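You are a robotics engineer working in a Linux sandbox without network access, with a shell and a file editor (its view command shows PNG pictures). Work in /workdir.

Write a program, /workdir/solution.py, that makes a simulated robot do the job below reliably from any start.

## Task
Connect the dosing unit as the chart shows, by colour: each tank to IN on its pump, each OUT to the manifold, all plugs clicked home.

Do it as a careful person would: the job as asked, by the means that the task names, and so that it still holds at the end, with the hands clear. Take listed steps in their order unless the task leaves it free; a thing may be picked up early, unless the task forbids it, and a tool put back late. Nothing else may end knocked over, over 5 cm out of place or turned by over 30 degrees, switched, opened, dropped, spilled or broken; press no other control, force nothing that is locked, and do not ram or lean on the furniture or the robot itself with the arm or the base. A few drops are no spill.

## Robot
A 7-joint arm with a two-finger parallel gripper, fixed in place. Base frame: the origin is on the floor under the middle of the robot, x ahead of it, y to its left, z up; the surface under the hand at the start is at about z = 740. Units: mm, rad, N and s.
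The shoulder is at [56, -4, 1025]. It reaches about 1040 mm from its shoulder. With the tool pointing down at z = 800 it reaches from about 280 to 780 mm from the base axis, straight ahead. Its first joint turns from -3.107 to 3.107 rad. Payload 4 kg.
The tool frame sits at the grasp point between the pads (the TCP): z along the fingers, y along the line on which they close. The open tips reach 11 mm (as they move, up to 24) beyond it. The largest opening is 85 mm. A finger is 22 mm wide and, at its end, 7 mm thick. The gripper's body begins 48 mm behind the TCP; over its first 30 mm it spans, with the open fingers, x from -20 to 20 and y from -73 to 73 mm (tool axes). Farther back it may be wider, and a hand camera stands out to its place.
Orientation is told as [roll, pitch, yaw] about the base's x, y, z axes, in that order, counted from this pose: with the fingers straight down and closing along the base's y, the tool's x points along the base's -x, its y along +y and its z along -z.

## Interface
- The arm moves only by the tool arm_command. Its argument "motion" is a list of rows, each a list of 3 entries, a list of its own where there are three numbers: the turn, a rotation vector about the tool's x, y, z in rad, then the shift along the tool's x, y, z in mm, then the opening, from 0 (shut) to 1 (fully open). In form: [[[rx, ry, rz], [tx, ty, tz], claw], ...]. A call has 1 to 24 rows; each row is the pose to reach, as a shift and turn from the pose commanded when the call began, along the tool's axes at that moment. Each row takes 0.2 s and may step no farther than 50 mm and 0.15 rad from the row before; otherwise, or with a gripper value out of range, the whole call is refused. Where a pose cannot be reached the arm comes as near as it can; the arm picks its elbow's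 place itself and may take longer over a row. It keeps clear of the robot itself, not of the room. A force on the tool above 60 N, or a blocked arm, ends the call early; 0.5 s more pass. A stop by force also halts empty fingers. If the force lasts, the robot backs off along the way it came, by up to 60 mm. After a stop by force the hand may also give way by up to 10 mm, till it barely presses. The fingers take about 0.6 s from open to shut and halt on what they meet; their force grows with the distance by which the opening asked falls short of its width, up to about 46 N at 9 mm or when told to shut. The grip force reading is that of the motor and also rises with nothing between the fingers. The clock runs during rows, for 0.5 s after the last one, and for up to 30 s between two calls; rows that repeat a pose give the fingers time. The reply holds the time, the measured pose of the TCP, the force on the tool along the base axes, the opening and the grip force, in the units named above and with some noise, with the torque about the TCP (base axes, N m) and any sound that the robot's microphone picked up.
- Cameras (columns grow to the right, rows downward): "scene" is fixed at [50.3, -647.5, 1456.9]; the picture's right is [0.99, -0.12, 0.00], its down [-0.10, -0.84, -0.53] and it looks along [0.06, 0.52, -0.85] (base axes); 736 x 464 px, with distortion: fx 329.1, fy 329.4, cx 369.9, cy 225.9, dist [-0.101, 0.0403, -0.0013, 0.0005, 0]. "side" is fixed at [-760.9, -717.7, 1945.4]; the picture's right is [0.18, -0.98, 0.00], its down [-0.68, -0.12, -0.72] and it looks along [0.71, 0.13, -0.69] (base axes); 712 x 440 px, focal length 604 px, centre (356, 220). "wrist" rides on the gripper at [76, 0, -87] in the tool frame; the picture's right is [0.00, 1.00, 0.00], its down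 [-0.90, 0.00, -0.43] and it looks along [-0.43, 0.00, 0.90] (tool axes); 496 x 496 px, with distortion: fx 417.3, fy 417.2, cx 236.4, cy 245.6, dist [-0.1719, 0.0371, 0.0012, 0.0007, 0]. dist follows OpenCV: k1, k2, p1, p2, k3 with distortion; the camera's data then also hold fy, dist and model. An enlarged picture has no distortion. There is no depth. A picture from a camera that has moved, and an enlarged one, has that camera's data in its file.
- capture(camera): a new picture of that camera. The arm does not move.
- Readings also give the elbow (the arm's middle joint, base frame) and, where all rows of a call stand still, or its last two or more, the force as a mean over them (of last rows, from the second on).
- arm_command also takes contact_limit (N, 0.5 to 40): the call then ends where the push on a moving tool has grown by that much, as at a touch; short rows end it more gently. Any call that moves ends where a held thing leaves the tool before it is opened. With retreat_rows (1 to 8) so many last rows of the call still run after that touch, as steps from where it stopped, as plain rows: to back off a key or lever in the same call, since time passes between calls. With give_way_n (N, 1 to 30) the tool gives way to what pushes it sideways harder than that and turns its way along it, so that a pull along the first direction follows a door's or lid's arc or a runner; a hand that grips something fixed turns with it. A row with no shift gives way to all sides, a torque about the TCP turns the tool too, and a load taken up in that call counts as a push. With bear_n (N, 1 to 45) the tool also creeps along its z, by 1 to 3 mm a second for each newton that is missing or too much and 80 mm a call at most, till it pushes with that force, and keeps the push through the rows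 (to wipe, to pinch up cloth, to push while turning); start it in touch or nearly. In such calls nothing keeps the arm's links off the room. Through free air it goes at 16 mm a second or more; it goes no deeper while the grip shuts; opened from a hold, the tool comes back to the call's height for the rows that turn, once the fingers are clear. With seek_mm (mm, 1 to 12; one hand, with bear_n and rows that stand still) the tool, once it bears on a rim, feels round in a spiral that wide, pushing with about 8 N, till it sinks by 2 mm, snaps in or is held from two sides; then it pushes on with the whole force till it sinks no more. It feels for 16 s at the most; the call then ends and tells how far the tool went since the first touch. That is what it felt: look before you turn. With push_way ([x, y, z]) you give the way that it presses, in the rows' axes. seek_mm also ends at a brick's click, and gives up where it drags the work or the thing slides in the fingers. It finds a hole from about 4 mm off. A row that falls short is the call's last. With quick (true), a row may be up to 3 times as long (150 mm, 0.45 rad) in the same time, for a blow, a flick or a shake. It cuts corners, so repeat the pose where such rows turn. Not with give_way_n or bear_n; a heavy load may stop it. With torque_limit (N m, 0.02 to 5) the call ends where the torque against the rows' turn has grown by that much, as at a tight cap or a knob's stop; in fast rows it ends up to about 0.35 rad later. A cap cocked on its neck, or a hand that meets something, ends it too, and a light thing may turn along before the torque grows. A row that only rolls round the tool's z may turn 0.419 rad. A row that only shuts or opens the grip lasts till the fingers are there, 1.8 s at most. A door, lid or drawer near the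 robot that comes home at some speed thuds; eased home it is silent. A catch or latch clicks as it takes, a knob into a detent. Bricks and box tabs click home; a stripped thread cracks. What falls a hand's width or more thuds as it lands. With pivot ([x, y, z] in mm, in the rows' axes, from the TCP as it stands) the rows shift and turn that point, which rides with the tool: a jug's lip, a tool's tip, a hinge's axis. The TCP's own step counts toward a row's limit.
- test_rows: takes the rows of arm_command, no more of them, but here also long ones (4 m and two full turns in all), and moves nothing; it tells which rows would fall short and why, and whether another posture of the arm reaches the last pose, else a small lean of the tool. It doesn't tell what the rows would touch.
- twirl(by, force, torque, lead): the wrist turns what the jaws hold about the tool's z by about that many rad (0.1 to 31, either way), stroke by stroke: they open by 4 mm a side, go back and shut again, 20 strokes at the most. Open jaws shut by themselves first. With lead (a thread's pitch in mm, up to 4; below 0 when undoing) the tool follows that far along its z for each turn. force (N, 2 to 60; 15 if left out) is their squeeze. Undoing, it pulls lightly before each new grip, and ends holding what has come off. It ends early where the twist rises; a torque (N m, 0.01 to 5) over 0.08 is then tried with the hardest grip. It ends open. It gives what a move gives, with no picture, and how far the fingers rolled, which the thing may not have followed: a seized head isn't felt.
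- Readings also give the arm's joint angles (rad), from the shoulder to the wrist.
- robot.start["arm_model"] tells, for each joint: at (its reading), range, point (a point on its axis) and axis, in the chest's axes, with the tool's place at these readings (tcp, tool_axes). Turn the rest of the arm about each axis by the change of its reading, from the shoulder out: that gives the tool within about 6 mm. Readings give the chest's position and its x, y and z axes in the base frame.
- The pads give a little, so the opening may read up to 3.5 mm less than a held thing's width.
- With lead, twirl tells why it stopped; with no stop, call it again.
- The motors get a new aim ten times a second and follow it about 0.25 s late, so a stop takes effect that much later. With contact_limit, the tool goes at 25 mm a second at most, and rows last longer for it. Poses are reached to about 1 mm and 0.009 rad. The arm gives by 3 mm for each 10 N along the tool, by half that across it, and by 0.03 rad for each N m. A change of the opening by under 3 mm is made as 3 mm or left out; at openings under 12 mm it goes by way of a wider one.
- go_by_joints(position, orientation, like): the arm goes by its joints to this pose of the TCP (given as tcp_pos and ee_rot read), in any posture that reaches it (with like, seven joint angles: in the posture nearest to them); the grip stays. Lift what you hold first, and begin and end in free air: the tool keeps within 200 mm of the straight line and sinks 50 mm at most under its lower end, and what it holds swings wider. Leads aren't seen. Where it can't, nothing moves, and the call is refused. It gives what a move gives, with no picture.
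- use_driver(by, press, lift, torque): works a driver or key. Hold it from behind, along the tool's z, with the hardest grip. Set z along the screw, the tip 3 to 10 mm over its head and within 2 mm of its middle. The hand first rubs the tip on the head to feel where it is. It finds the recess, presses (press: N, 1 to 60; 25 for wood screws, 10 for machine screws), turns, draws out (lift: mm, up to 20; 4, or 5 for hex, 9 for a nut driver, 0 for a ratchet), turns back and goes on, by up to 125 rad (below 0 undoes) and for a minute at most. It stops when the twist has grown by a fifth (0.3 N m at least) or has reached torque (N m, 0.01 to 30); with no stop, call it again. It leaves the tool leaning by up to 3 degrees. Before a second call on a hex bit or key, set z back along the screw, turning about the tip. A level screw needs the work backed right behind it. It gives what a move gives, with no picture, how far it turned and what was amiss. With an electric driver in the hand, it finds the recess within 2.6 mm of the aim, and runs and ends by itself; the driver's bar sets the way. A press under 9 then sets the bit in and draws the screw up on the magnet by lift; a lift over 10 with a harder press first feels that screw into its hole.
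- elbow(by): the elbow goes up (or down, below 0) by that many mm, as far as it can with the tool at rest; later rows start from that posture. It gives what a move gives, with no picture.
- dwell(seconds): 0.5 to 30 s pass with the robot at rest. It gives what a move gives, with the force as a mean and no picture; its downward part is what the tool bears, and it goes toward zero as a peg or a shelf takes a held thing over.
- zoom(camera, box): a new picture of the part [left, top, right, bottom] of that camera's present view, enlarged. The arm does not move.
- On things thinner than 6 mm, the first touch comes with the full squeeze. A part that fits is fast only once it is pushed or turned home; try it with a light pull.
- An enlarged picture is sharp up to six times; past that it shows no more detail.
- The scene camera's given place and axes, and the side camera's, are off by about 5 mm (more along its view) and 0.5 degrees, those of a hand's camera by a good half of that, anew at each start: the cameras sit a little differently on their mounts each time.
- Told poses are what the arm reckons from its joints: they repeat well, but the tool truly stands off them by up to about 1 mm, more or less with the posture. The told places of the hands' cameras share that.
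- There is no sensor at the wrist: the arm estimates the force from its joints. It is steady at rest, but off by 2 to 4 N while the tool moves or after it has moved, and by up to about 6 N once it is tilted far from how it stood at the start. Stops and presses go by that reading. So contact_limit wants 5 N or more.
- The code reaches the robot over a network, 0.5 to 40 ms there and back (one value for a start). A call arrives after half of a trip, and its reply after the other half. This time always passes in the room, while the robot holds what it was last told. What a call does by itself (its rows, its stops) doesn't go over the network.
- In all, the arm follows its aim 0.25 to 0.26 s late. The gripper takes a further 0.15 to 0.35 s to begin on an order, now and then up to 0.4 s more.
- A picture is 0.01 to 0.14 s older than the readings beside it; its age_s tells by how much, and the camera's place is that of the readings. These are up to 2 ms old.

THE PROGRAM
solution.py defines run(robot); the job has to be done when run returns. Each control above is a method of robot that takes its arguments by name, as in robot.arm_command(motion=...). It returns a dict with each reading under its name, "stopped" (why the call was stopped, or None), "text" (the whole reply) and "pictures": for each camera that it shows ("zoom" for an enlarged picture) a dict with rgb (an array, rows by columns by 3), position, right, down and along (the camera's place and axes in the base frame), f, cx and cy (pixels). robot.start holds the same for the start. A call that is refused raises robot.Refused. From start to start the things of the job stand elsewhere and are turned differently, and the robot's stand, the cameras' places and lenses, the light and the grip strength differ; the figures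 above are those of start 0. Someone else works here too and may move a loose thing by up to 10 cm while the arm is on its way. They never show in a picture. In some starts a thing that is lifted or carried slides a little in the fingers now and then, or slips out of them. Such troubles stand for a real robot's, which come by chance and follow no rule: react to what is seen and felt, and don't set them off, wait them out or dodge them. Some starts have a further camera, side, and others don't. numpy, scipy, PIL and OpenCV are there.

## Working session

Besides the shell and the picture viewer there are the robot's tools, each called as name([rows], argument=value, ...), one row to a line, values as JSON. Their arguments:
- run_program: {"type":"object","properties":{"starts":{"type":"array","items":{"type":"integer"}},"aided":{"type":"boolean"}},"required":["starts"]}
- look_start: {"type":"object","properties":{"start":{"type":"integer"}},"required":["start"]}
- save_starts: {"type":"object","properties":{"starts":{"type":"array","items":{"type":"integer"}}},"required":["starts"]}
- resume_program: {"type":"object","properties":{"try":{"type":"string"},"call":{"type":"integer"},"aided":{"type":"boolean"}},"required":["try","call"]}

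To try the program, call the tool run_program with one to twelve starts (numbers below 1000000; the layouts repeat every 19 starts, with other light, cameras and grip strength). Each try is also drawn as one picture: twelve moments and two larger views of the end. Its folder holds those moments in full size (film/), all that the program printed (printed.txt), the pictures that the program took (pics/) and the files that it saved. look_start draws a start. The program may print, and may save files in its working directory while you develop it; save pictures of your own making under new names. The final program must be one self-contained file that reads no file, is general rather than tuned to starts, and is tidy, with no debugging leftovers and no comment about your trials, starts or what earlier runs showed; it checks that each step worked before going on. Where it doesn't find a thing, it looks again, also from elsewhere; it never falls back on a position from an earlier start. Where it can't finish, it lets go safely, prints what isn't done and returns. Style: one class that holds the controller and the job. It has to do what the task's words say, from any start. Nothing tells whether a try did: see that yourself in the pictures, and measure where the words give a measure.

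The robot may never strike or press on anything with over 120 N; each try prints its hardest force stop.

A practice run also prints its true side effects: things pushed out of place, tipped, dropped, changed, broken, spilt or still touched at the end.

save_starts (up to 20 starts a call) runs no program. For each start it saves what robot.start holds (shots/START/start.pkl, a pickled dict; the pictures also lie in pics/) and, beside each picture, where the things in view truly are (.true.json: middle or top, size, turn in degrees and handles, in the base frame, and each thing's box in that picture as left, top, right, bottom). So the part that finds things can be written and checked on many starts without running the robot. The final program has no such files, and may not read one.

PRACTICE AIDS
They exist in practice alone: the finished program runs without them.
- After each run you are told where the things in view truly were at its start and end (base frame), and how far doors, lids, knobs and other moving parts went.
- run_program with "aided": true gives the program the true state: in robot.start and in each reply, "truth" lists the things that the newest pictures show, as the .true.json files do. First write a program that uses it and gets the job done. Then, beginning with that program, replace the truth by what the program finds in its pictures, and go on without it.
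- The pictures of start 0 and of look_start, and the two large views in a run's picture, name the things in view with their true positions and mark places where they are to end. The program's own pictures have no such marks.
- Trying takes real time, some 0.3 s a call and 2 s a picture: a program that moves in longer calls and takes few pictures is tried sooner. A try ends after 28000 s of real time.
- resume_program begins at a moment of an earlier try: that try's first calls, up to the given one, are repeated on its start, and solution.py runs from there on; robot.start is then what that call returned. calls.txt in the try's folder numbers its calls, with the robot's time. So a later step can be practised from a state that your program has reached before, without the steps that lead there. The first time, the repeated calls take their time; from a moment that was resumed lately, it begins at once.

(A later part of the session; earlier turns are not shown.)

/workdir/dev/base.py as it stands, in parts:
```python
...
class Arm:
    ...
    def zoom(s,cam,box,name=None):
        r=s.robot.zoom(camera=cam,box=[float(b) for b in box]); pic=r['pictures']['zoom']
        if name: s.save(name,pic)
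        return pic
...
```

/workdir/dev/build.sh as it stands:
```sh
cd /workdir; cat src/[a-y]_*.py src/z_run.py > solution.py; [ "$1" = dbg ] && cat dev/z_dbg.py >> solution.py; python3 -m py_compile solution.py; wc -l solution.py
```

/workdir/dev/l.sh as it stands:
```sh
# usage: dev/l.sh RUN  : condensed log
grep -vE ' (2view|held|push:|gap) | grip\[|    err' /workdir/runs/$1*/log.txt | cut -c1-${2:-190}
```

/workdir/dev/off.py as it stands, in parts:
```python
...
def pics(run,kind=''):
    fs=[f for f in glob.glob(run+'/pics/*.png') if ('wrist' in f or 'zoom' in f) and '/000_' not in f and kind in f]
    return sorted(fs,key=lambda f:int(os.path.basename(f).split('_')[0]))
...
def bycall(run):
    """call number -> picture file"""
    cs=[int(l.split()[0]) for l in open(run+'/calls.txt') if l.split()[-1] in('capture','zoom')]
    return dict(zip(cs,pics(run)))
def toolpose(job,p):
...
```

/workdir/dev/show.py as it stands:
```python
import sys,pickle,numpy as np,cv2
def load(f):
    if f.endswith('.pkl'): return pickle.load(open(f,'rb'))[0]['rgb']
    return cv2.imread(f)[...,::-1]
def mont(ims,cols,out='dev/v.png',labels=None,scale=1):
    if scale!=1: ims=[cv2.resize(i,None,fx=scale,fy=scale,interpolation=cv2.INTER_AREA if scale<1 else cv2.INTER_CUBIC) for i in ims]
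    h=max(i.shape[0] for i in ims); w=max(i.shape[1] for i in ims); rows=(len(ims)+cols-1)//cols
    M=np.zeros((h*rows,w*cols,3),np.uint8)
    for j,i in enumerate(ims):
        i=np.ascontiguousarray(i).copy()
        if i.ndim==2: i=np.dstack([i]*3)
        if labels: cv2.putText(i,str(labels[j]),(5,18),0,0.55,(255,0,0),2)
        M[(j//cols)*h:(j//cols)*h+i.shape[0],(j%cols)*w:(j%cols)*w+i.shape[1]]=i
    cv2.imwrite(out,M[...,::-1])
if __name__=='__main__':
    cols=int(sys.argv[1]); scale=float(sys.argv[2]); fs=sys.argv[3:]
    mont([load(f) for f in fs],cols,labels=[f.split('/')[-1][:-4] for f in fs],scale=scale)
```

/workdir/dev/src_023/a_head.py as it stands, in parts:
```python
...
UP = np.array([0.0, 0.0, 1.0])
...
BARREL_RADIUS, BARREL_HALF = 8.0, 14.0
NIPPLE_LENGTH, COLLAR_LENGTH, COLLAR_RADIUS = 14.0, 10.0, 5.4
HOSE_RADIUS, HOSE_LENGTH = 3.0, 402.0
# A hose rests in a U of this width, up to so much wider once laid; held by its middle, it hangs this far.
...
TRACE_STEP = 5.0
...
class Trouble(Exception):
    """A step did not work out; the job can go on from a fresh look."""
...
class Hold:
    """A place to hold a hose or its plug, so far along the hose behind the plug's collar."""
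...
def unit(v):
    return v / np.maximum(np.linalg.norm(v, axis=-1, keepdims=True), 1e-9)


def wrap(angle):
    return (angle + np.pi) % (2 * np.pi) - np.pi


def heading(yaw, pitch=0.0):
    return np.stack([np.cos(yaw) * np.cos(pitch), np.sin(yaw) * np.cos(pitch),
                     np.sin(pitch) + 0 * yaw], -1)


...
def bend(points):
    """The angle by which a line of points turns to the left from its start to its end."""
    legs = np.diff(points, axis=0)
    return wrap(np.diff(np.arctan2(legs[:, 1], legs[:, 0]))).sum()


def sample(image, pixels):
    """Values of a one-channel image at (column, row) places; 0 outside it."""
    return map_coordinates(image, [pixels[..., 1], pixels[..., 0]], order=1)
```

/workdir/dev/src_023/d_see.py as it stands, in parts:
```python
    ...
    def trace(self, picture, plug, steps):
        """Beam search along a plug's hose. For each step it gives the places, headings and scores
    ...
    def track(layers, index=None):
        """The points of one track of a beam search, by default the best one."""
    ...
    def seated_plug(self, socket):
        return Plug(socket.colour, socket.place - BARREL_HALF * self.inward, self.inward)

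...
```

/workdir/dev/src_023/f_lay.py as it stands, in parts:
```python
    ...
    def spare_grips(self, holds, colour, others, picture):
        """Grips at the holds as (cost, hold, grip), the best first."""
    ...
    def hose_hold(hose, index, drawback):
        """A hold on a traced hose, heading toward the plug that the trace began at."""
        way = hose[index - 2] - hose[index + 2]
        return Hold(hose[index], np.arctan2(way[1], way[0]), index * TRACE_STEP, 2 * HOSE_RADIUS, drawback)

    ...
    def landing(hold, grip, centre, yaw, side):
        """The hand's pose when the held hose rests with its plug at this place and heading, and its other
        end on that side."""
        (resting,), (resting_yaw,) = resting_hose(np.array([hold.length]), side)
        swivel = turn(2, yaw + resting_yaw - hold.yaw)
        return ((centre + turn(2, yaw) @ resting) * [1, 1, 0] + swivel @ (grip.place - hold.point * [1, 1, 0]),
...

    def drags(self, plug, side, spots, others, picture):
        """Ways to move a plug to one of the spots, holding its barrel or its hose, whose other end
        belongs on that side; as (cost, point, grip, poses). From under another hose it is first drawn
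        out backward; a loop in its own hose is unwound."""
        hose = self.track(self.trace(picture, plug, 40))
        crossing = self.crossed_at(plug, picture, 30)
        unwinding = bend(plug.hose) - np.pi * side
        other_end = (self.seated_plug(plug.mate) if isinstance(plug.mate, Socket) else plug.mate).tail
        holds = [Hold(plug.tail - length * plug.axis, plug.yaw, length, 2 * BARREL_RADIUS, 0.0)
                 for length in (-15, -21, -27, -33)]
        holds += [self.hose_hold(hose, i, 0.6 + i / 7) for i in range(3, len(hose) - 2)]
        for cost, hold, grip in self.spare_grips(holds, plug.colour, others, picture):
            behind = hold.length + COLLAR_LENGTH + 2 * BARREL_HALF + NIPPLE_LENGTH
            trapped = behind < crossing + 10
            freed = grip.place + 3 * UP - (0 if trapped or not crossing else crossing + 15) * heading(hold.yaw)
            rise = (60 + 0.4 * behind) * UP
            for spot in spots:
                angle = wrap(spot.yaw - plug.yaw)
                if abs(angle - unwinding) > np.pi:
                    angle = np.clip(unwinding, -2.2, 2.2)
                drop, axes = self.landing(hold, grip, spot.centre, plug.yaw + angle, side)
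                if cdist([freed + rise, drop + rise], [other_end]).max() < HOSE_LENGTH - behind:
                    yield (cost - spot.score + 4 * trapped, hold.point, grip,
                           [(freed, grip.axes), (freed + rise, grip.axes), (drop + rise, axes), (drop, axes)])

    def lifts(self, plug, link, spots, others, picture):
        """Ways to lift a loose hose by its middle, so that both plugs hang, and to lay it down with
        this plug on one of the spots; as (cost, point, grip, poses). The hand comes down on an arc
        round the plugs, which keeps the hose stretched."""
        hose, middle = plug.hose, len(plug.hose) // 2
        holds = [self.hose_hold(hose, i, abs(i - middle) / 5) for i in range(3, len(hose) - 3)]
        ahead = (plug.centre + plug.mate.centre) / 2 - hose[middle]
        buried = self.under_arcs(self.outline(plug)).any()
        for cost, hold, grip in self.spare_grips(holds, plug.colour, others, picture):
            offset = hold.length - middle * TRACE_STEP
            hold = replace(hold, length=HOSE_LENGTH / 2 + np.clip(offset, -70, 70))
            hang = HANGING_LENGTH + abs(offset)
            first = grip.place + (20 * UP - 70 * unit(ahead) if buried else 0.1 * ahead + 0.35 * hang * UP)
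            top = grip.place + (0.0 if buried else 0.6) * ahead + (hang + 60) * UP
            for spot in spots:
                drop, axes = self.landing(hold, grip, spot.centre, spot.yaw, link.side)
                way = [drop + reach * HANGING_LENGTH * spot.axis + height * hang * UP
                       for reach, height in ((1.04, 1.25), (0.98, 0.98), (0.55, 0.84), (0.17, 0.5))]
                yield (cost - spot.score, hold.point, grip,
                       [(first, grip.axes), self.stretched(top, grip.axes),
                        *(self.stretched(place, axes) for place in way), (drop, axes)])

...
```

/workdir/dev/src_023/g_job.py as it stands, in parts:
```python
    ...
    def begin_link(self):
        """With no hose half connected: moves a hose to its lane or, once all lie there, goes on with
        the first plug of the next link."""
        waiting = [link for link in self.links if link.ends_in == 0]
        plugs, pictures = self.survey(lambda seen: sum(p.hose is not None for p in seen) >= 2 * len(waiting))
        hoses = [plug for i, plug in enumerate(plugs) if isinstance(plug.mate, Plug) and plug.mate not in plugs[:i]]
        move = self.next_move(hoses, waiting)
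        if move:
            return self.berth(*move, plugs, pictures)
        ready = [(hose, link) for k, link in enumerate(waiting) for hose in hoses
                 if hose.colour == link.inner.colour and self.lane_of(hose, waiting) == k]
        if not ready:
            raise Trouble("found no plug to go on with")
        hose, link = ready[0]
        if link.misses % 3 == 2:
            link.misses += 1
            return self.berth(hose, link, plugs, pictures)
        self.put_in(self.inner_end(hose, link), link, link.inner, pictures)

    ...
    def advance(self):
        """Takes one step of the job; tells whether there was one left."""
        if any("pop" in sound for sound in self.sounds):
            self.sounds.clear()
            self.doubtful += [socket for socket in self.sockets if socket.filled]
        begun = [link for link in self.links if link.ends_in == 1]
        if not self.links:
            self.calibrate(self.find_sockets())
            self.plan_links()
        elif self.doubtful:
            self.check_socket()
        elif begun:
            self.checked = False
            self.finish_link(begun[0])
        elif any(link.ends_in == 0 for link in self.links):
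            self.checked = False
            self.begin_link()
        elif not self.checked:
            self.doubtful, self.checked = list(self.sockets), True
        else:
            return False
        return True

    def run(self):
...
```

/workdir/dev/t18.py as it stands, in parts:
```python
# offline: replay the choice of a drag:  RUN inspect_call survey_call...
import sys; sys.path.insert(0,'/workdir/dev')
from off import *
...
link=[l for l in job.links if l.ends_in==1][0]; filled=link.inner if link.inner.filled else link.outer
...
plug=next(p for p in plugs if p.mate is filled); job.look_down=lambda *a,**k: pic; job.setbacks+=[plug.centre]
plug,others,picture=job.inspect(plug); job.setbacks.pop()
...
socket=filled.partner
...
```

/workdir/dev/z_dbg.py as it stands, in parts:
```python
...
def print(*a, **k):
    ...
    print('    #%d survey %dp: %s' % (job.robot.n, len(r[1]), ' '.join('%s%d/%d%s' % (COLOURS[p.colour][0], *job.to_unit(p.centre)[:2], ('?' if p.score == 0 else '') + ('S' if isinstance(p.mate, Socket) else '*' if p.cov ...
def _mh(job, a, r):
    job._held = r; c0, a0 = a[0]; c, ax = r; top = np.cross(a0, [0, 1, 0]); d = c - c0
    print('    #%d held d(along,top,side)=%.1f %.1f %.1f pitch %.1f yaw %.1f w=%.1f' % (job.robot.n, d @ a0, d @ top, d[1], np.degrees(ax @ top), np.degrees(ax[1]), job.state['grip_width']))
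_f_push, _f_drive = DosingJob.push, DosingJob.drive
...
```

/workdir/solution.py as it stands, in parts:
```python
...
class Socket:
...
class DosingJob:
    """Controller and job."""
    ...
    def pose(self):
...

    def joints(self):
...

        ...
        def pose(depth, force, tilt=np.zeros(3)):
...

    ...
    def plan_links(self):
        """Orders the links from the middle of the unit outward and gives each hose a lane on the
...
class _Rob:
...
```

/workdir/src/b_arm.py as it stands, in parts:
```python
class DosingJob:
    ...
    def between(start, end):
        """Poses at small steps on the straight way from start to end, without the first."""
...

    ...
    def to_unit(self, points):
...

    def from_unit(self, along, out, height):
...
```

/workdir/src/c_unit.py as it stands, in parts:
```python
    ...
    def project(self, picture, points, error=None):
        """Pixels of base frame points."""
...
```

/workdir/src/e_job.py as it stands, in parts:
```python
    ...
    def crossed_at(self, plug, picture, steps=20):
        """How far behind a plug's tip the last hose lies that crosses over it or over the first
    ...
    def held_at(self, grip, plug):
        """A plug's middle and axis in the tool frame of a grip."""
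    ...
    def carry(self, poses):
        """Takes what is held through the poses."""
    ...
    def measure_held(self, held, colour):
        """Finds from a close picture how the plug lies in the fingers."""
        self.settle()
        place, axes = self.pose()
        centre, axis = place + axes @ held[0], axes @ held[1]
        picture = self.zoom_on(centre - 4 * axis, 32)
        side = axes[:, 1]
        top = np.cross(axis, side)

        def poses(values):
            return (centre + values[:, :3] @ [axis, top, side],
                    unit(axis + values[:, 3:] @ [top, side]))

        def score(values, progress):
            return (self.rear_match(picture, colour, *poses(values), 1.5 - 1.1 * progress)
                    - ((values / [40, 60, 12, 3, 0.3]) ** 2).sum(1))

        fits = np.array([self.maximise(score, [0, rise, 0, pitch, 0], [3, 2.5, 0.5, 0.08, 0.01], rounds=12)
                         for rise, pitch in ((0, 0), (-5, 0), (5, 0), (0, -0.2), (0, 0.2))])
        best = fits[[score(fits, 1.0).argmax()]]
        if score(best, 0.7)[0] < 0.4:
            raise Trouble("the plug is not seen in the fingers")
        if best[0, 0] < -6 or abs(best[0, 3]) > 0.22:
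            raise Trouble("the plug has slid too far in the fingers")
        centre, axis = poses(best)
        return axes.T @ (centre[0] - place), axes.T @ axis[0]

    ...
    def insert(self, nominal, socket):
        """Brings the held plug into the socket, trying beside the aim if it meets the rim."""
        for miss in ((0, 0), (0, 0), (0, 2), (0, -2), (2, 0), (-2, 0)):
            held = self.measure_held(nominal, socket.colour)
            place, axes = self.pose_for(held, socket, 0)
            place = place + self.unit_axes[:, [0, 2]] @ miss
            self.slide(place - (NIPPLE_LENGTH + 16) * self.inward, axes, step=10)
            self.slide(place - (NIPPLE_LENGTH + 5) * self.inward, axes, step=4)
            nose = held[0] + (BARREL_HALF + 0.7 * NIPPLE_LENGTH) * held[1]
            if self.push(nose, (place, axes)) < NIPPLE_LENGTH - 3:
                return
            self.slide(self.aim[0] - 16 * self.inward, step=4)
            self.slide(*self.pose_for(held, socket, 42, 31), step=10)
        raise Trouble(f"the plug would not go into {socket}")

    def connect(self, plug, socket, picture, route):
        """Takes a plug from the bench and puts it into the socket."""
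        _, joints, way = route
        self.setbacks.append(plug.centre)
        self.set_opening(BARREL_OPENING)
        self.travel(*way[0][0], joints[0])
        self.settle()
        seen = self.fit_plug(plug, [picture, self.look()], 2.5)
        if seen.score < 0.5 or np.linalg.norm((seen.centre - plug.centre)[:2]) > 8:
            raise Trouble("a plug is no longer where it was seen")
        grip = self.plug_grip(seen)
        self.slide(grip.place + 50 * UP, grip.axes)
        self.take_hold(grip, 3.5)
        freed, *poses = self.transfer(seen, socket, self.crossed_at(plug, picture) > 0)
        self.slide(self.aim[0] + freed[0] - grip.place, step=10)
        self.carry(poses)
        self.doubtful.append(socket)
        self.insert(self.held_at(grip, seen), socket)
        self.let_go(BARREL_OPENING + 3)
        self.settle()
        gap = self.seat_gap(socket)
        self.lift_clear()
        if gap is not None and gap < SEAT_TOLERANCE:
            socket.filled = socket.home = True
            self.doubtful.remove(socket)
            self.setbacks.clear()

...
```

```bash
cd /workdir; python3 - <<'E'
import sys; sys.path.insert(0,'/workdir/dev'); from ed import *
sub(A,'''def sample(image, pixels):''','''def loop_at(hose):
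    """How far behind its first plug's tip a traced hose crosses itself; 0 if it does not."""
    plugs = np.arange(TRACE_STEP, PLUG_LENGTH, TRACE_STEP)[:, None]
    line = np.vstack([hose[0] + plugs[::-1] * unit(hose[0] - hose[2]), hose,
                      hose[-1] + plugs * unit(hose[-1] - hose[-3])])
    return TRACE_STEP * (np.flatnonzero(np.triu(cdist(line, line) < 2 * HOSE_RADIUS, 20).any(1)).max(initial=-1) + 1)


def tethered(point, anchor, length):
    """The point, brought in toward the anchor as far as a hose of this length demands."""
    rise = min(point[2] - anchor[2], 0.85 * length)
    flat = (point - anchor) * [1, 1, 0]
    return anchor + rise * UP + unit(flat) * min(np.linalg.norm(flat), np.sqrt(length ** 2 - rise ** 2))


def sample(image, pixels):''')
sub(A,'''HOSE_RADIUS, HOSE_LENGTH = 3.0, 402.0''','''PLUG_LENGTH = NIPPLE_LENGTH + 2 * BARREL_HALF + COLLAR_LENGTH
HOSE_RADIUS, HOSE_LENGTH = 3.0, 402.0''')
between(F,'''    def drags(''','''    def lifts(''','''    def drags(self, plug, side, spots, others, picture):
        """Ways to move a plug to one of the spots, holding its barrel or its hose, whose other end
        belongs on that side; as (cost, point, grip, poses). From under another hose it is first drawn
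        out backward and hoisted till it hangs free; a loop in its own hose is unwound."""
        hose = self.track(self.trace(picture, plug, 40))
        crossing = max(self.crossed_at(plug, picture, 30), loop_at(plug.hose))
        unwinding = bend(plug.hose) - np.pi * side
        anchor = (self.seated_plug(plug.mate) if isinstance(plug.mate, Socket) else plug.mate).tail
        holds = [Hold(plug.tail - length * plug.axis, plug.yaw, length, 2 * BARREL_RADIUS, 0.0)
                 for length in (-15, -21, -27, -33)]
        holds += [self.hose_hold(hose, i, 0.6 + i / 7) for i in range(3, len(hose) - 2)]
        for hold in holds:
            hold.drawback += 7 * (hold.length + PLUG_LENGTH < crossing + 10)
        for cost, hold, grip in self.spare_grips(holds, plug.colour, others, picture):
            behind, offset = hold.length + PLUG_LENGTH, grip.place - hold.point
            freeing = 0 < crossing <= behind - 10
            freed = hold.point + 3 * UP - freeing * (crossing + 35) * heading(hold.yaw)
            rise = (behind + 35 if freeing else 60 + 0.4 * behind) * UP
            for spot in spots:
                angle = wrap(spot.yaw - plug.yaw)
                if abs(angle - unwinding) > np.pi:
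                    angle = np.clip(unwinding, -2.2, 2.2)
                drop, axes = self.landing(hold, grip, spot.centre, plug.yaw + angle, side)
                way = [tethered(point, anchor, HOSE_LENGTH - hold.length - 25) + offset
                       for point in (freed, freed + rise, drop - offset + rise, drop - offset)]
                yield (cost - spot.score + np.linalg.norm(way[-1] - drop) / 20, hold.point, grip,
                       list(zip(way, (grip.axes, grip.axes, axes, axes))))

''')
sub(G,'''        if link.misses % 3 == 2:
''','''        if link.misses % 3 == 2 or (link.moves < 5 and loop_at(hose.hose)):
''')
# failed insertion: lay the plug back
sub(E_,'''        """Finds from a close picture how the plug lies in the fingers."""''','''        """Finds from a close picture how the plug lies in the fingers; None if it is not seen there
        or has slid too far."""''')
sub(E_,'''        if score(best, 0.7)[0] < 0.4:
            raise Trouble("the plug is not seen in the fingers")
        if best[0, 0] < -6 or abs(best[0, 3]) > 0.22:
            raise Trouble("the plug has slid too far in the fingers")
''','''        if score(best, 0.7)[0] < 0.4 or best[0, 0] < -6 or abs(best[0, 3]) > 0.22:
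            return None
''')
sub(E_,'''trying beside the aim if it meets the rim."""''','''trying beside the aim if it meets the rim. Tells
        whether it went in."""''')
sub(E_,'''            held = self.measure_held(nominal, socket.colour)
''','''            held = self.measure_held(nominal, socket.colour)
            if held is None:
                break
''')
sub(E_,'''< NIPPLE_LENGTH - 3:
                return
''','''< NIPPLE_LENGTH - 3:
                return True
''')
sub(E_,'''        raise Trouble(f"the plug would not go into {socket}")

    def connect''','''        return False

    def connect''')
sub(E_,'''        self.insert(self.held_at(grip, seen), socket)
''','''        if not self.insert(self.held_at(grip, seen), socket):
            self.carry([poses[1], poses[0], (grip.place + 20 * UP, grip.axes)])
            raise Trouble(f"the plug would not go into {socket}")
''')
sub('/workdir/dev/z_dbg.py','''def _mh(job, a, r):
''','''def _mh(job, a, r):
    if r is None: return print('    #%d held NONE' % job.robot.n)
''')
E
cap(){ grep -E 'capture' runs/$1/calls.txt | awk -v a=$2 -v b=$3 '$1>a && $1<=b{print $1}'; }
python3 dev/t18.py 023_start82 592 $(cap 023_start82 575 589) | head -8; python3 dev/t18.py 023_start82 621 618 | head -8;  python3 dev/t18.py 023_start78 558 555 | head -6; python3 dev/t18.py 023_start78 583 580 | head -6
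```

```text
plug [453, 103, 8] crossed 105.0 bend 249.35123244093438
[([233, 180, 8], 45, np.float64(-1.7)), ([193, 160, 8], 45, np.float64(-1.8)), ([173, 140, 8], 29, np.float64(-1.9)), ([193, 160, 8], 15, np.float64(-2.0)), ([263, 180, 8], 45, np.float64(-2.2))]
125 options
6.0 [342, 179, 4] [246, 252, 28]-46 [280, 195, 240]-46 [347, 221, 237]45 [338, 284, 25]45
6.4 [338, 182, 4] [233, 238, 28]-53 [275, 178, 245]-53 [322, 204, 242]45 [301, 269, 25]45
6.6 [342, 179, 4] [246, 252, 28]133 [280, 195, 240]133 [369, 223, 237]-135 [368, 285, 25]-135
6.8 [345, 175, 4] [259, 266, 28]-39 [286, 211, 235]-39 [342, 232, 232]45 [334, 282, 25]45
6.8 [338, 182, 4] [233, 238, 28]-53 [275, 178, 245]-53 [351, 210, 242]45 [343, 280, 25]45
plug [326, 56, 8] crossed 45.0 bend -245.68430255209782
[([213, 170, 8], 29, np.float64(-1.3)), ([253, 190, 8], 45, np.float64(-1.3)), ([183, 150, 8], 29, np.float64(-1.3)), ([163, 130, 8], 29, np.float64(-1.5)), ([223, 180, 8], 59, np.float64(-1.5))]
125 options
6.7 [335, 114, 4] [194, 127, 30]-84 [194, 127, 197]-84 [169, 217, 194]-67 [154, 230, 27]-67
6.7 [330, 114, 4] [191, 127, 28]-84 [191, 127, 200]-84 [176, 210, 197]-67 [155, 228, 25]-67
6.7 [335, 114, 4] [194, 127, 30]95 [194, 127, 197]95 [169, 217, 194]112 [154, 230, 27]112
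6.7 [330, 114, 4] [191, 127, 28]95 [191, 127, 200]95 [176, 210, 197]112 [155, 228, 25]112
7.3 [325, 115, 4] [186, 130, 28]-83 [186, 130, 205]-83 [181, 203, 202]-67 [158, 224, 25]-67
plug [237, 88, 8] crossed 105.0 bend 143.01026566465384
[([182, 150, 8], 29, np.float64(-0.9)), ([212, 170, 8], 29, np.float64(-0.9)), ([162, 130, 8], 29, np.float64(-1.0)), ([252, 190, 8], 45, np.float64(-1.1)), ([202, 170, 8], 59, np.float64(-1.2))]
125 options
4.3 [309, 182, 4] [378, 303, 28]29 [378, 280, 210]29 [245, 247, 207]29 [241, 253, 25]29
4.4 [311, 186, 4] [381, 308, 28]29 [379, 271, 215]29 [253, 241, 212]29 [244, 257, 25]29
4.4 [309, 182, 4] [378, 303, 28]29 [378, 280, 210]29 [336, 274, 207]45 [336, 274, 25]45
plug [313, 44, 8] crossed 145.0 bend 190.68035421953826
[([212, 170, 8], 29, np.float64(-1.3)), ([182, 150, 8], 29, np.float64(-1.3)), ([252, 190, 8], 45, np.float64(-1.4)), ([162, 130, 8], 29, np.float64(-1.5)), ([202, 170, 8], 59, np.float64(-1.6))]
125 options
5.6 [296, 186, 4] [366, 292, 28]22 [367, 232, 235]22 [358, 234, 232]44 [354, 291, 25]44
5.8 [299, 190, 4] [378, 287, 28]26 [377, 220, 240]26 [336, 220, 237]60 [331, 244, 25]60
5.8 [296, 186, 4] [367, 294, 30]22 [368, 234, 237]22 [359, 236, 234]44 [355, 293, 27]44Exception ignored on flushing sys.stdout:
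BrokenPipeError: [Errno 32] Broken pipe
```

```bash
cd /workdir; sed -i 's/HOSE_LENGTH - hold.length - 25) + offset/HOSE_LENGTH - hold.length - 50) + offset/' src/f_lay.py
cat > dev/xp.sh <<'E'
# usage: dev/xp.sh experiment.py RUN:CALL ...  -> solution.py for resume_program (state chosen by joint angles)
cd /workdir; sh dev/build.sh dbg >/dev/null; X=$1; shift
python3 - "$@" >> solution.py <<'P'
import sys,glob,base64
st=[]
for a in sys.argv[1:]:
    run,call=a.split(':'); call=int(call)
    ds=sorted(glob.glob('/workdir/runs/'+run+'/job_*.pkl')); ok=[f for f in ds if int(f[-8:-4])<=call] or ds[:1]
    st.append((call,base64.b64encode(open(ok[-1],'rb').read())))
print("import base64 as _b64\n_STATES=%r"%st)
print('''def resumed(robot, opening):
    job = DosingJob.__new__(DosingJob); job.robot = _Rob(robot); job.state = job.robot.dwell(seconds=0.5)
    call, d = min(((c, _pk.loads(_b64.b64decode(s))) for c, s in _STATES), key=lambda cd: np.abs(cd[1]['last_joints'] - job.joints()).sum())
    socks = d.pop('sockets'); job.__dict__.update(d); job.robot.n += call; job.doubtful = []
    job.sockets = [Socket(*s) for s in socks]
    for i, s in enumerate(job.sockets): s.partner = job.sockets[i ^ 1]
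    job.links = []; job.plan_links(); job.checked = False; job.random = np.random.default_rng(0)
    for s in job.sockets: s.home = s.filled
    for l in job.links: l.moves = 1
    job.aim = job.pose(); job.opening = float(opening)
    return job''')
P
cat $X >> solution.py; python3 -m py_compile solution.py
E
cat > dev/x8.py <<'E'
def run(robot):
    job = resumed(robot, 85); done = sum(l.ends_in == 2 for l in job.links); adv = job.advance; n = [0]
    def advance():
        n[0] += 1
        if sum(l.ends_in == 2 for l in job.links) > done or n[0] > 9: return False
        return adv()
    job.advance = advance
    job.run(); _bi.print('END filled %d steps %d' % (sum(s.filled for s in job.sockets), n[0]))
E
sh dev/xp.sh dev/x8.py 023_start78:555 023_start78:580 023_start82:589 023_start82:541
```

```text
(no output)
```

resume_program(try="023_start78", call=555, aided=true)

```text
start 78: the program ran to its end; ended at 1546 s after 151 calls; force stops 0; side effects: none; picture: runs/024_start78/film.png
truly, at the start (base frame, mm): blue hose middle [16.0, 446.0, 743.0]; blue hose plug middle [96.0, 549.0, 748.0], turned -58.0 degrees; blue hose plug middle [143.0, 472.0, 748.0], turned -58.0 degrees; yellow hose middle [200.0, 354.0, 744.0]; yellow hose plug middle [254.0, 472.0, 748.0], turned -45.0 degrees; yellow hose plug middle [318.0, 408.0, 748.0], turned -45.0 degrees; green hose middle [199.0, 442.0, 746.0]; green hose plug middle [273.0, 553.0, 748.0], turned -58.0 degrees; green hose plug middle [321.0, 476.0, 748.0], turned -58.0 degrees; yellow hose middle [331.0, 317.0, 744.0]; yellow hose plug middle [435.0, 395.0, 748.0], turned -74.0 degrees; yellow hose plug middle [461.0, 308.0, 748.0], turned -74.0 degrees; green hose middle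 [432.0, 204.0, 746.0]; green hose plug middle [528.0, 301.0, 748.0], turned -63.0 degrees; green hose plug middle [565.0, 192.0, 749.0], turned -75.0 degrees; blue hose middle [525.0, 161.0, 744.0]
truly, at the end (base frame, mm): blue hose middle [288.0, 535.0, 786.0]; blue hose plug middle [441.0, 475.0, 785.0], turned 133.0 degrees; blue hose plug middle [243.0, 674.0, 785.0], turned 136.0 degrees; yellow hose middle [7.0, 621.0, 744.0]; yellow hose plug middle [33.0, 741.0, 748.0], turned -35.0 degrees; yellow hose plug middle [111.0, 707.0, 748.0], turned -32.0 degrees; green hose middle [339.0, 437.0, 765.0]; green hose plug middle [306.0, 609.0, 785.0], turned -43.0 degrees; green hose plug middle [507.0, 409.0, 785.0], turned -47.0 degrees; yellow hose middle [437.0, 338.0, 769.0]; yellow hose plug middle [409.0, 507.0, 785.0], turned -43.0 degrees; yellow hose plug middle [606.0, 310.0, 785.0], turned -46.0 degrees; green hose middle [591.0, 11.0, 744.0]; green hose plug middle [696.0, 114.0, 748.0], turned -68.0 degrees; green hose plug middle [722.0, -54.0, 748.0], turned -93.0 degrees; blue hose middle [509.0, 105.0, 744.0]
END filled 6 steps 6
```

```bash
cd /workdir; sh dev/l.sh 024_start78 170; grep 'grip\[' runs/024_start78/log.txt
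```

```text
    #559 survey 1p: y-104/114 y-25/84 b236/87S
    #562 inspect b[236, 87, 8]/38°>S s0.99 crowd 36 crossed 110
#563 t1254 plug_spots b[236, 87, 8]/38°>S s0.99 link blue IN blue tank
    spots b[182, 150, 8]/29° s-0.91 b[212, 170, 8]/29° s-0.91
    #584 survey 1p: y-104/113 y-26/82 b368/70S
    #587 inspect b[369, 69, 8]/-32°>S s0.82 crowd 155 crossed 140
#588 t1315 plug_spots b[369, 69, 8]/-32°>S s0.82 link blue IN blue tank
    spots b[252, 190, 8]/45° s-1.41 b[212, 170, 8]/29° s-1.41
    #607 survey 1p: y-105/113 y-26/83 b284/107S
    #610 inspect b[285, 106, 8]/17°>S s0.99 crowd 2 crossed 85
#611 t1365 plug_spots b[285, 106, 8]/17°>S s0.99 link blue IN blue tank
    spots b[212, 170, 8]/29° s-0.96 b[252, 190, 8]/45° s-1.02
    #630 survey 1p: y-104/113 y-25/83 b433/159S
    #633 inspect b[431, 160, 8]/-84°>S s0.80 crowd 207 crossed 25
#634 t1413 plug_spots b[431, 160, 8]/-84°>S s0.80 link blue IN blue tank
    spots b[252, 190, 8]/45° s-1.48 b[212, 170, 8]/29° s-1.58
    #656 survey 1p: y-104/114 y-25/83 b305/228S
    #659 inspect b[306, 229, 8]/-179°>S s0.98 crowd 0 crossed 0
#660 t1477 connect b[306, 229, 8]/-179°>S s0.98 blue tank
   #673 REFUSED go_by_joints it found no way there; nothing moved from [203.1, 564.1, 844.6] [1.34, 0.621, 0.131, 1.929, -1.358, 0.213, -1.592] to [199. 583. 844.] [1.17,
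   #676 REFUSED go_by_joints it found no way there; nothing moved from [198.9, 582.9, 844.3] [1.641, 0.665, 0.405, 1.888, -1.258, 0.188, -2.058] to [194. 602. 843.] [1.29
   #679 REFUSED go_by_joints it found no way there; nothing moved from [194.5, 601.2, 844.2] [1.963, 0.805, 0.799, 1.798, -1.096, 0.34, -2.621] to [189. 620. 843.] [1.39,
Not clicked home: yellow tank, yellow IN, blue OUT, blue manifold, green OUT, green manifold.
    #571 grip[308, 181, 25] w6 lean0 dz -1.3 width 4.8
    #594 grip[302, 197, 25] w6 lean0 dz -1.5 width 5.1
    #617 grip[314, 206, 25] w6 lean0 dz -1.4 width 4.4
    #644 grip[422, 161, 25] w16 lean0 dz 6.5 width 14.8
    #668 grip[306, 214, 28] w16 lean32 dz -2.0 width 15.6
```

```bash
cd /workdir; ls runs/024_start78/pics | tail -30 | tr '\n' ' '; head -5 runs/024_start78/calls.txt; grep -n capture runs/024_start78/calls.txt | tr '\n' ' '; cat dev/v.py
```

```text
609_wrist.json 609_wrist.png 613_wrist.json 613_wrist.png 616_wrist.json 616_wrist.png 639_wrist.json 639_wrist.png 642_wrist.json 642_wrist.png 663_wrist.json 663_wrist.png 666_wrist.json 666_wrist.png 686_wrist.json 686_wrist.png 689_wrist.json 689_wrist.png 713_wrist.json 713_wrist.png 716_wrist.json 716_wrist.png 720_wrist.json 720_wrist.png 746_zoom.json 746_zoom.png 758_zoom.json 758_zoom.png 764_wrist.json 764_wrist.png 1 1.7 s go_by_joints
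2 2.4 s arm_command
3 2.4 s capture
4 4.7 s go_by_joints
5 5.4 s arm_command
3:3 2.4 s capture 6:6 5.4 s capture 9:9 8.4 s capture 12:12 12.5 s capture 15:15 15.2 s capture 20:20 26.9 s capture 27:27 36.1 s capture 32:32 41.7 s capture 36:36 46.4 s capture 39:39 62.7 s capture 42:42 67.2 s capture 45:45 72.6 s capture 48:48 92.2 s capture 51:51 98.1 s capture 54:54 102.8 s capture 57:57 108.6 s capture 60:60 116.4 s capture 84:84 170.1 s capture 87:87 173.8 s capture 90:90 178.4 s capture 93:93 183.9 s capture 96:96 203.4 s capture 99:99 221.3 s capture 102:102 229.9 s capture 126:126 293.0 s capture 129:129 297.3 s capture 132:132 301.8 s capture 135:135 320.8 s capture 138:138 326.3 s capture 141:141 332.5 s capture 144:144 352.5 s capture 166:166 421.8 s capture 169:169 426.2 s capture 172:172 431.1 s capture 175:175 450.3 s capture 178:178 457.2 s capture 181:181 463.6 s capture 184:184 470.2 s capture 187:187 478.8 s capture 210:210 540.7 s capture 213:213 545.5 s capture 216:216 550.4 s capture 219:219 569.8 s capture 222:222 576.0 s capture 244:244 647.3 s capture 247:247 651.0 s capture 250:250 655.6 s capture 253:253 660.4 s capture 256:256 679.2 s capture 259:259 698.2 s capture 262:262 704.6 s capture 265:265 713.4 s capture 289:289 768.4 s capture 292:292 772.5 s capture 295:295 777.2 s capture 298:298 783.4 s capture 301:301 802.3 s capture 304:304 810.3 s capture 311:311 829.5 s capture 339:339 869.7 s capture 342:342 873.6 s capture 349:349 894.4 s capture 384:384 940.4 s capture 387:387 944.5 s capture 390:390 948.6 s capture 393:393 953.4 s capture 396:396 958.9 s capture 399:399 964.8 s capture 406:406 976.4 s capture 436:436 1021.6 s capture 439:439 1024.5 s capture 445:445 1035.4 s capture 477:477 1085.6 s capture 480:480 1089.2 s capture 483:483 1095.4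 s capture 486:486 1100.1 s capture 507:507 1148.0 s capture 510:510 1151.7 s capture 513:513 1157.4 s capture 516:516 1175.1 s capture 521:521 1195.1 s capture 525:525 1202.9 s capture 555:555 1247.5 s capture 559:559 1250.1 s capture 562:562 1253.9 s capture 584:584 1311.0 s capture 587:587 1314.9 s capture 607:607 1361.7 s capture 610:610 1365.4 s capture 630:630 1409.3 s capture 633:633 1413.2 s capture 656:656 1473.6 s capture 659:659 1476.9 s capture 663:663 1488.8 s capture 703:703 1546.3 s capture # usage: v.py run cols scale call...  : pictures of those calls (nearest earlier picture)
import sys; sys.path.insert(0,'/workdir/dev')
from off import *
run=sys.argv[1] if os.path.isdir(sys.argv[1]) else glob.glob('/workdir/runs/'+sys.argv[1]+'*')[0]
bc=bycall(run); ims=[]; labs=[]
for a in sys.argv[4:]:
    c=max(k for k in bc if k<=int(a)); im=loadpic(bc[c])['rgb']; ims.append(cv2.resize(im,(496,496))); labs.append(str(c))
mont(ims,int(sys.argv[2]),labels=labs,scale=float(sys.argv[3]))
```

```bash
cd /workdir; ls runs/024_start78/pics/*.png | wc -l; python3 - <<'E'
import re
s=open('/workdir/dev/off.py').read()
s=s.replace("return dict(zip(cs,pics(run)))","ps=pics(run)\n    return dict(zip(cs[len(cs)-len(ps):] if len(ps)<len(cs) else cs,ps))")
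open('/workdir/dev/off.py','w').write(s)
E
python3 dev/v.py 024_start78 3 1.0 562 587 610 633 659 999
```

```text
15
```

View /workdir/dev/v.png

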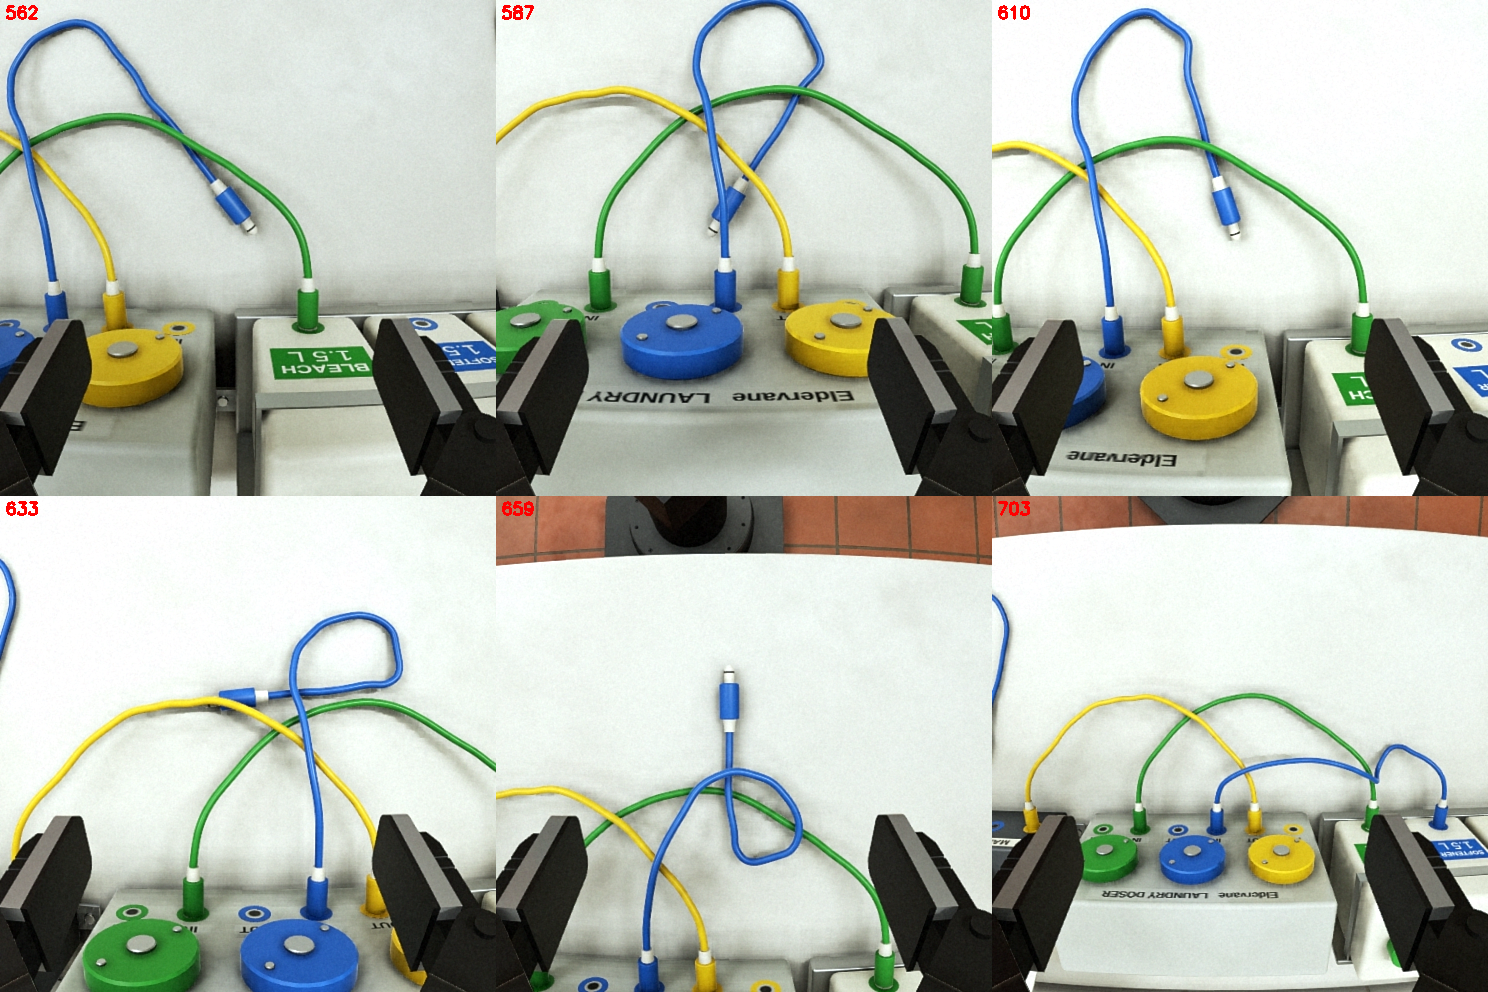

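```bash
cd /workdir; cat > dev/snap.py <<'E'
_shots = []
def snap(job, name):
    p = job.pose()[0] - 60 * UP; ims = []
    for cam_name, h in (('scene', 55), ('side', 75)):
        try: cam = job.robot.r.capture(camera=cam_name)['pictures'][cam_name]
        except Exception: continue
        px = job.project(cam, job.from_unit(*job.to_unit(p)[:1], 150, 80), np.zeros(6))
        z = job.robot.r.zoom(camera=cam_name, box=[int(px[0] - h), int(px[1] - h), int(px[0] + h), int(px[1] + h)])['pictures']['zoom']['rgb']
        ims.append(cv2.resize(z, (400, 400)))
    ims.append(cv2.resize(job.robot.r.capture(camera='wrist')['pictures']['wrist']['rgb'], (400, 400)))
    im = np.vstack(ims)[..., ::-1].copy(); cv2.putText(im, name, (5, 20), 0, 0.7, (0, 0, 255), 2); _shots.append(im)
    cv2.imwrite('snaps.png', np.hstack(_shots))
    print('#%d snap %s at %s F %s' % (job.robot.n, name, job.to_unit(job.pose()[0]), np.array(job.state['force']) @ job.unit_axes))
E
cat dev/snap.py > dev/x9.py; cat >> dev/x9.py <<'E'
def run(robot):
    job = resumed(robot, 85)
    def hook(name):
        f = getattr(job, name)
        def g(*a, **k):
            r = f(*a, **k); snap(job, name); return r
        setattr(job, name, g)
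    for n in ('pull', 'carry', 'let_go'): hook(n)
    job.advance(); _bi.print('END')
E
sh dev/xp.sh dev/x9.py 023_start78:555
```

```text
(no output)
```

resume_program(try="023_start78", call=555, aided=true)

```text
start 78: the program ran to its end; ended at 1307 s after 51 calls; force stops 0; side effects: dose blue0 hose is still touched; picture: runs/025_start78/film.png
truly, at the start (base frame, mm): blue hose middle [16.0, 446.0, 743.0]; blue hose plug middle [96.0, 549.0, 748.0], turned -58.0 degrees; blue hose plug middle [143.0, 472.0, 748.0], turned -58.0 degrees; yellow hose middle [200.0, 354.0, 744.0]; yellow hose plug middle [254.0, 472.0, 748.0], turned -45.0 degrees; yellow hose plug middle [318.0, 408.0, 748.0], turned -45.0 degrees; green hose middle [199.0, 442.0, 746.0]; green hose plug middle [273.0, 553.0, 748.0], turned -58.0 degrees; green hose plug middle [321.0, 476.0, 748.0], turned -58.0 degrees; yellow hose middle [331.0, 317.0, 744.0]; yellow hose plug middle [435.0, 395.0, 748.0], turned -74.0 degrees; yellow hose plug middle [461.0, 308.0, 748.0], turned -74.0 degrees; green hose middle [432.0, 204.0, 746.0]; green hose plug middle [528.0, 301.0, 748.0], turned -63.0 degrees; green hose plug middle [565.0, 192.0, 749.0], turned -75.0 degrees; blue hose middle [525.0, 161.0, 744.0]
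truly, at the end (base frame, mm): blue hose middle [278.0, 393.0, 814.0]; blue hose plug middle [441.0, 475.0, 785.0], turned 135.0 degrees; blue hose plug middle [199.0, 480.0, 759.0], turned 162.0 degrees; yellow hose middle [7.0, 621.0, 744.0]; yellow hose plug middle [33.0, 741.0, 748.0], turned -35.0 degrees; yellow hose plug middle [111.0, 707.0, 748.0], turned -32.0 degrees; green hose middle [339.0, 437.0, 766.0]; green hose plug middle [306.0, 609.0, 785.0], turned -43.0 degrees; green hose plug middle [507.0, 409.0, 785.0], turned -47.0 degrees; yellow hose middle [437.0, 338.0, 770.0]; yellow hose plug middle [409.0, 507.0, 785.0], turned -43.0 degrees; yellow hose plug middle [607.0, 310.0, 785.0], turned -45.0 degrees; green hose middle [591.0, 11.0, 744.0]; green hose plug middle [696.0, 114.0, 748.0], turned -68.0 degrees; green hose plug middle [722.0, -54.0, 748.0], turned -93.0 degrees; blue hose middle [509.0, 105.0, 744.0]
END
```

```bash
cd /workdir; grep snap runs/025_start78/log.txt; cp runs/025_start78/snaps.png dev/v.png
```

```text
#572 snap pull at [371.1 292.3  27. ] F [ 0.8 -2.3  0. ]
#573 snap pull at [370.9 250.1 208.9] F [ 1.  -0.4 -0.2]
#574 snap carry at [260.4 221.4 206.7] F [ 2.3 -1.6 -0.4]
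#577 snap carry at [241.7 253.2  39.7] F [ 1.  -1.1  0.3]
#580 snap let_go at [241.2 253.6  68.8] F [ 0.1 -1.1 -0.1]
```

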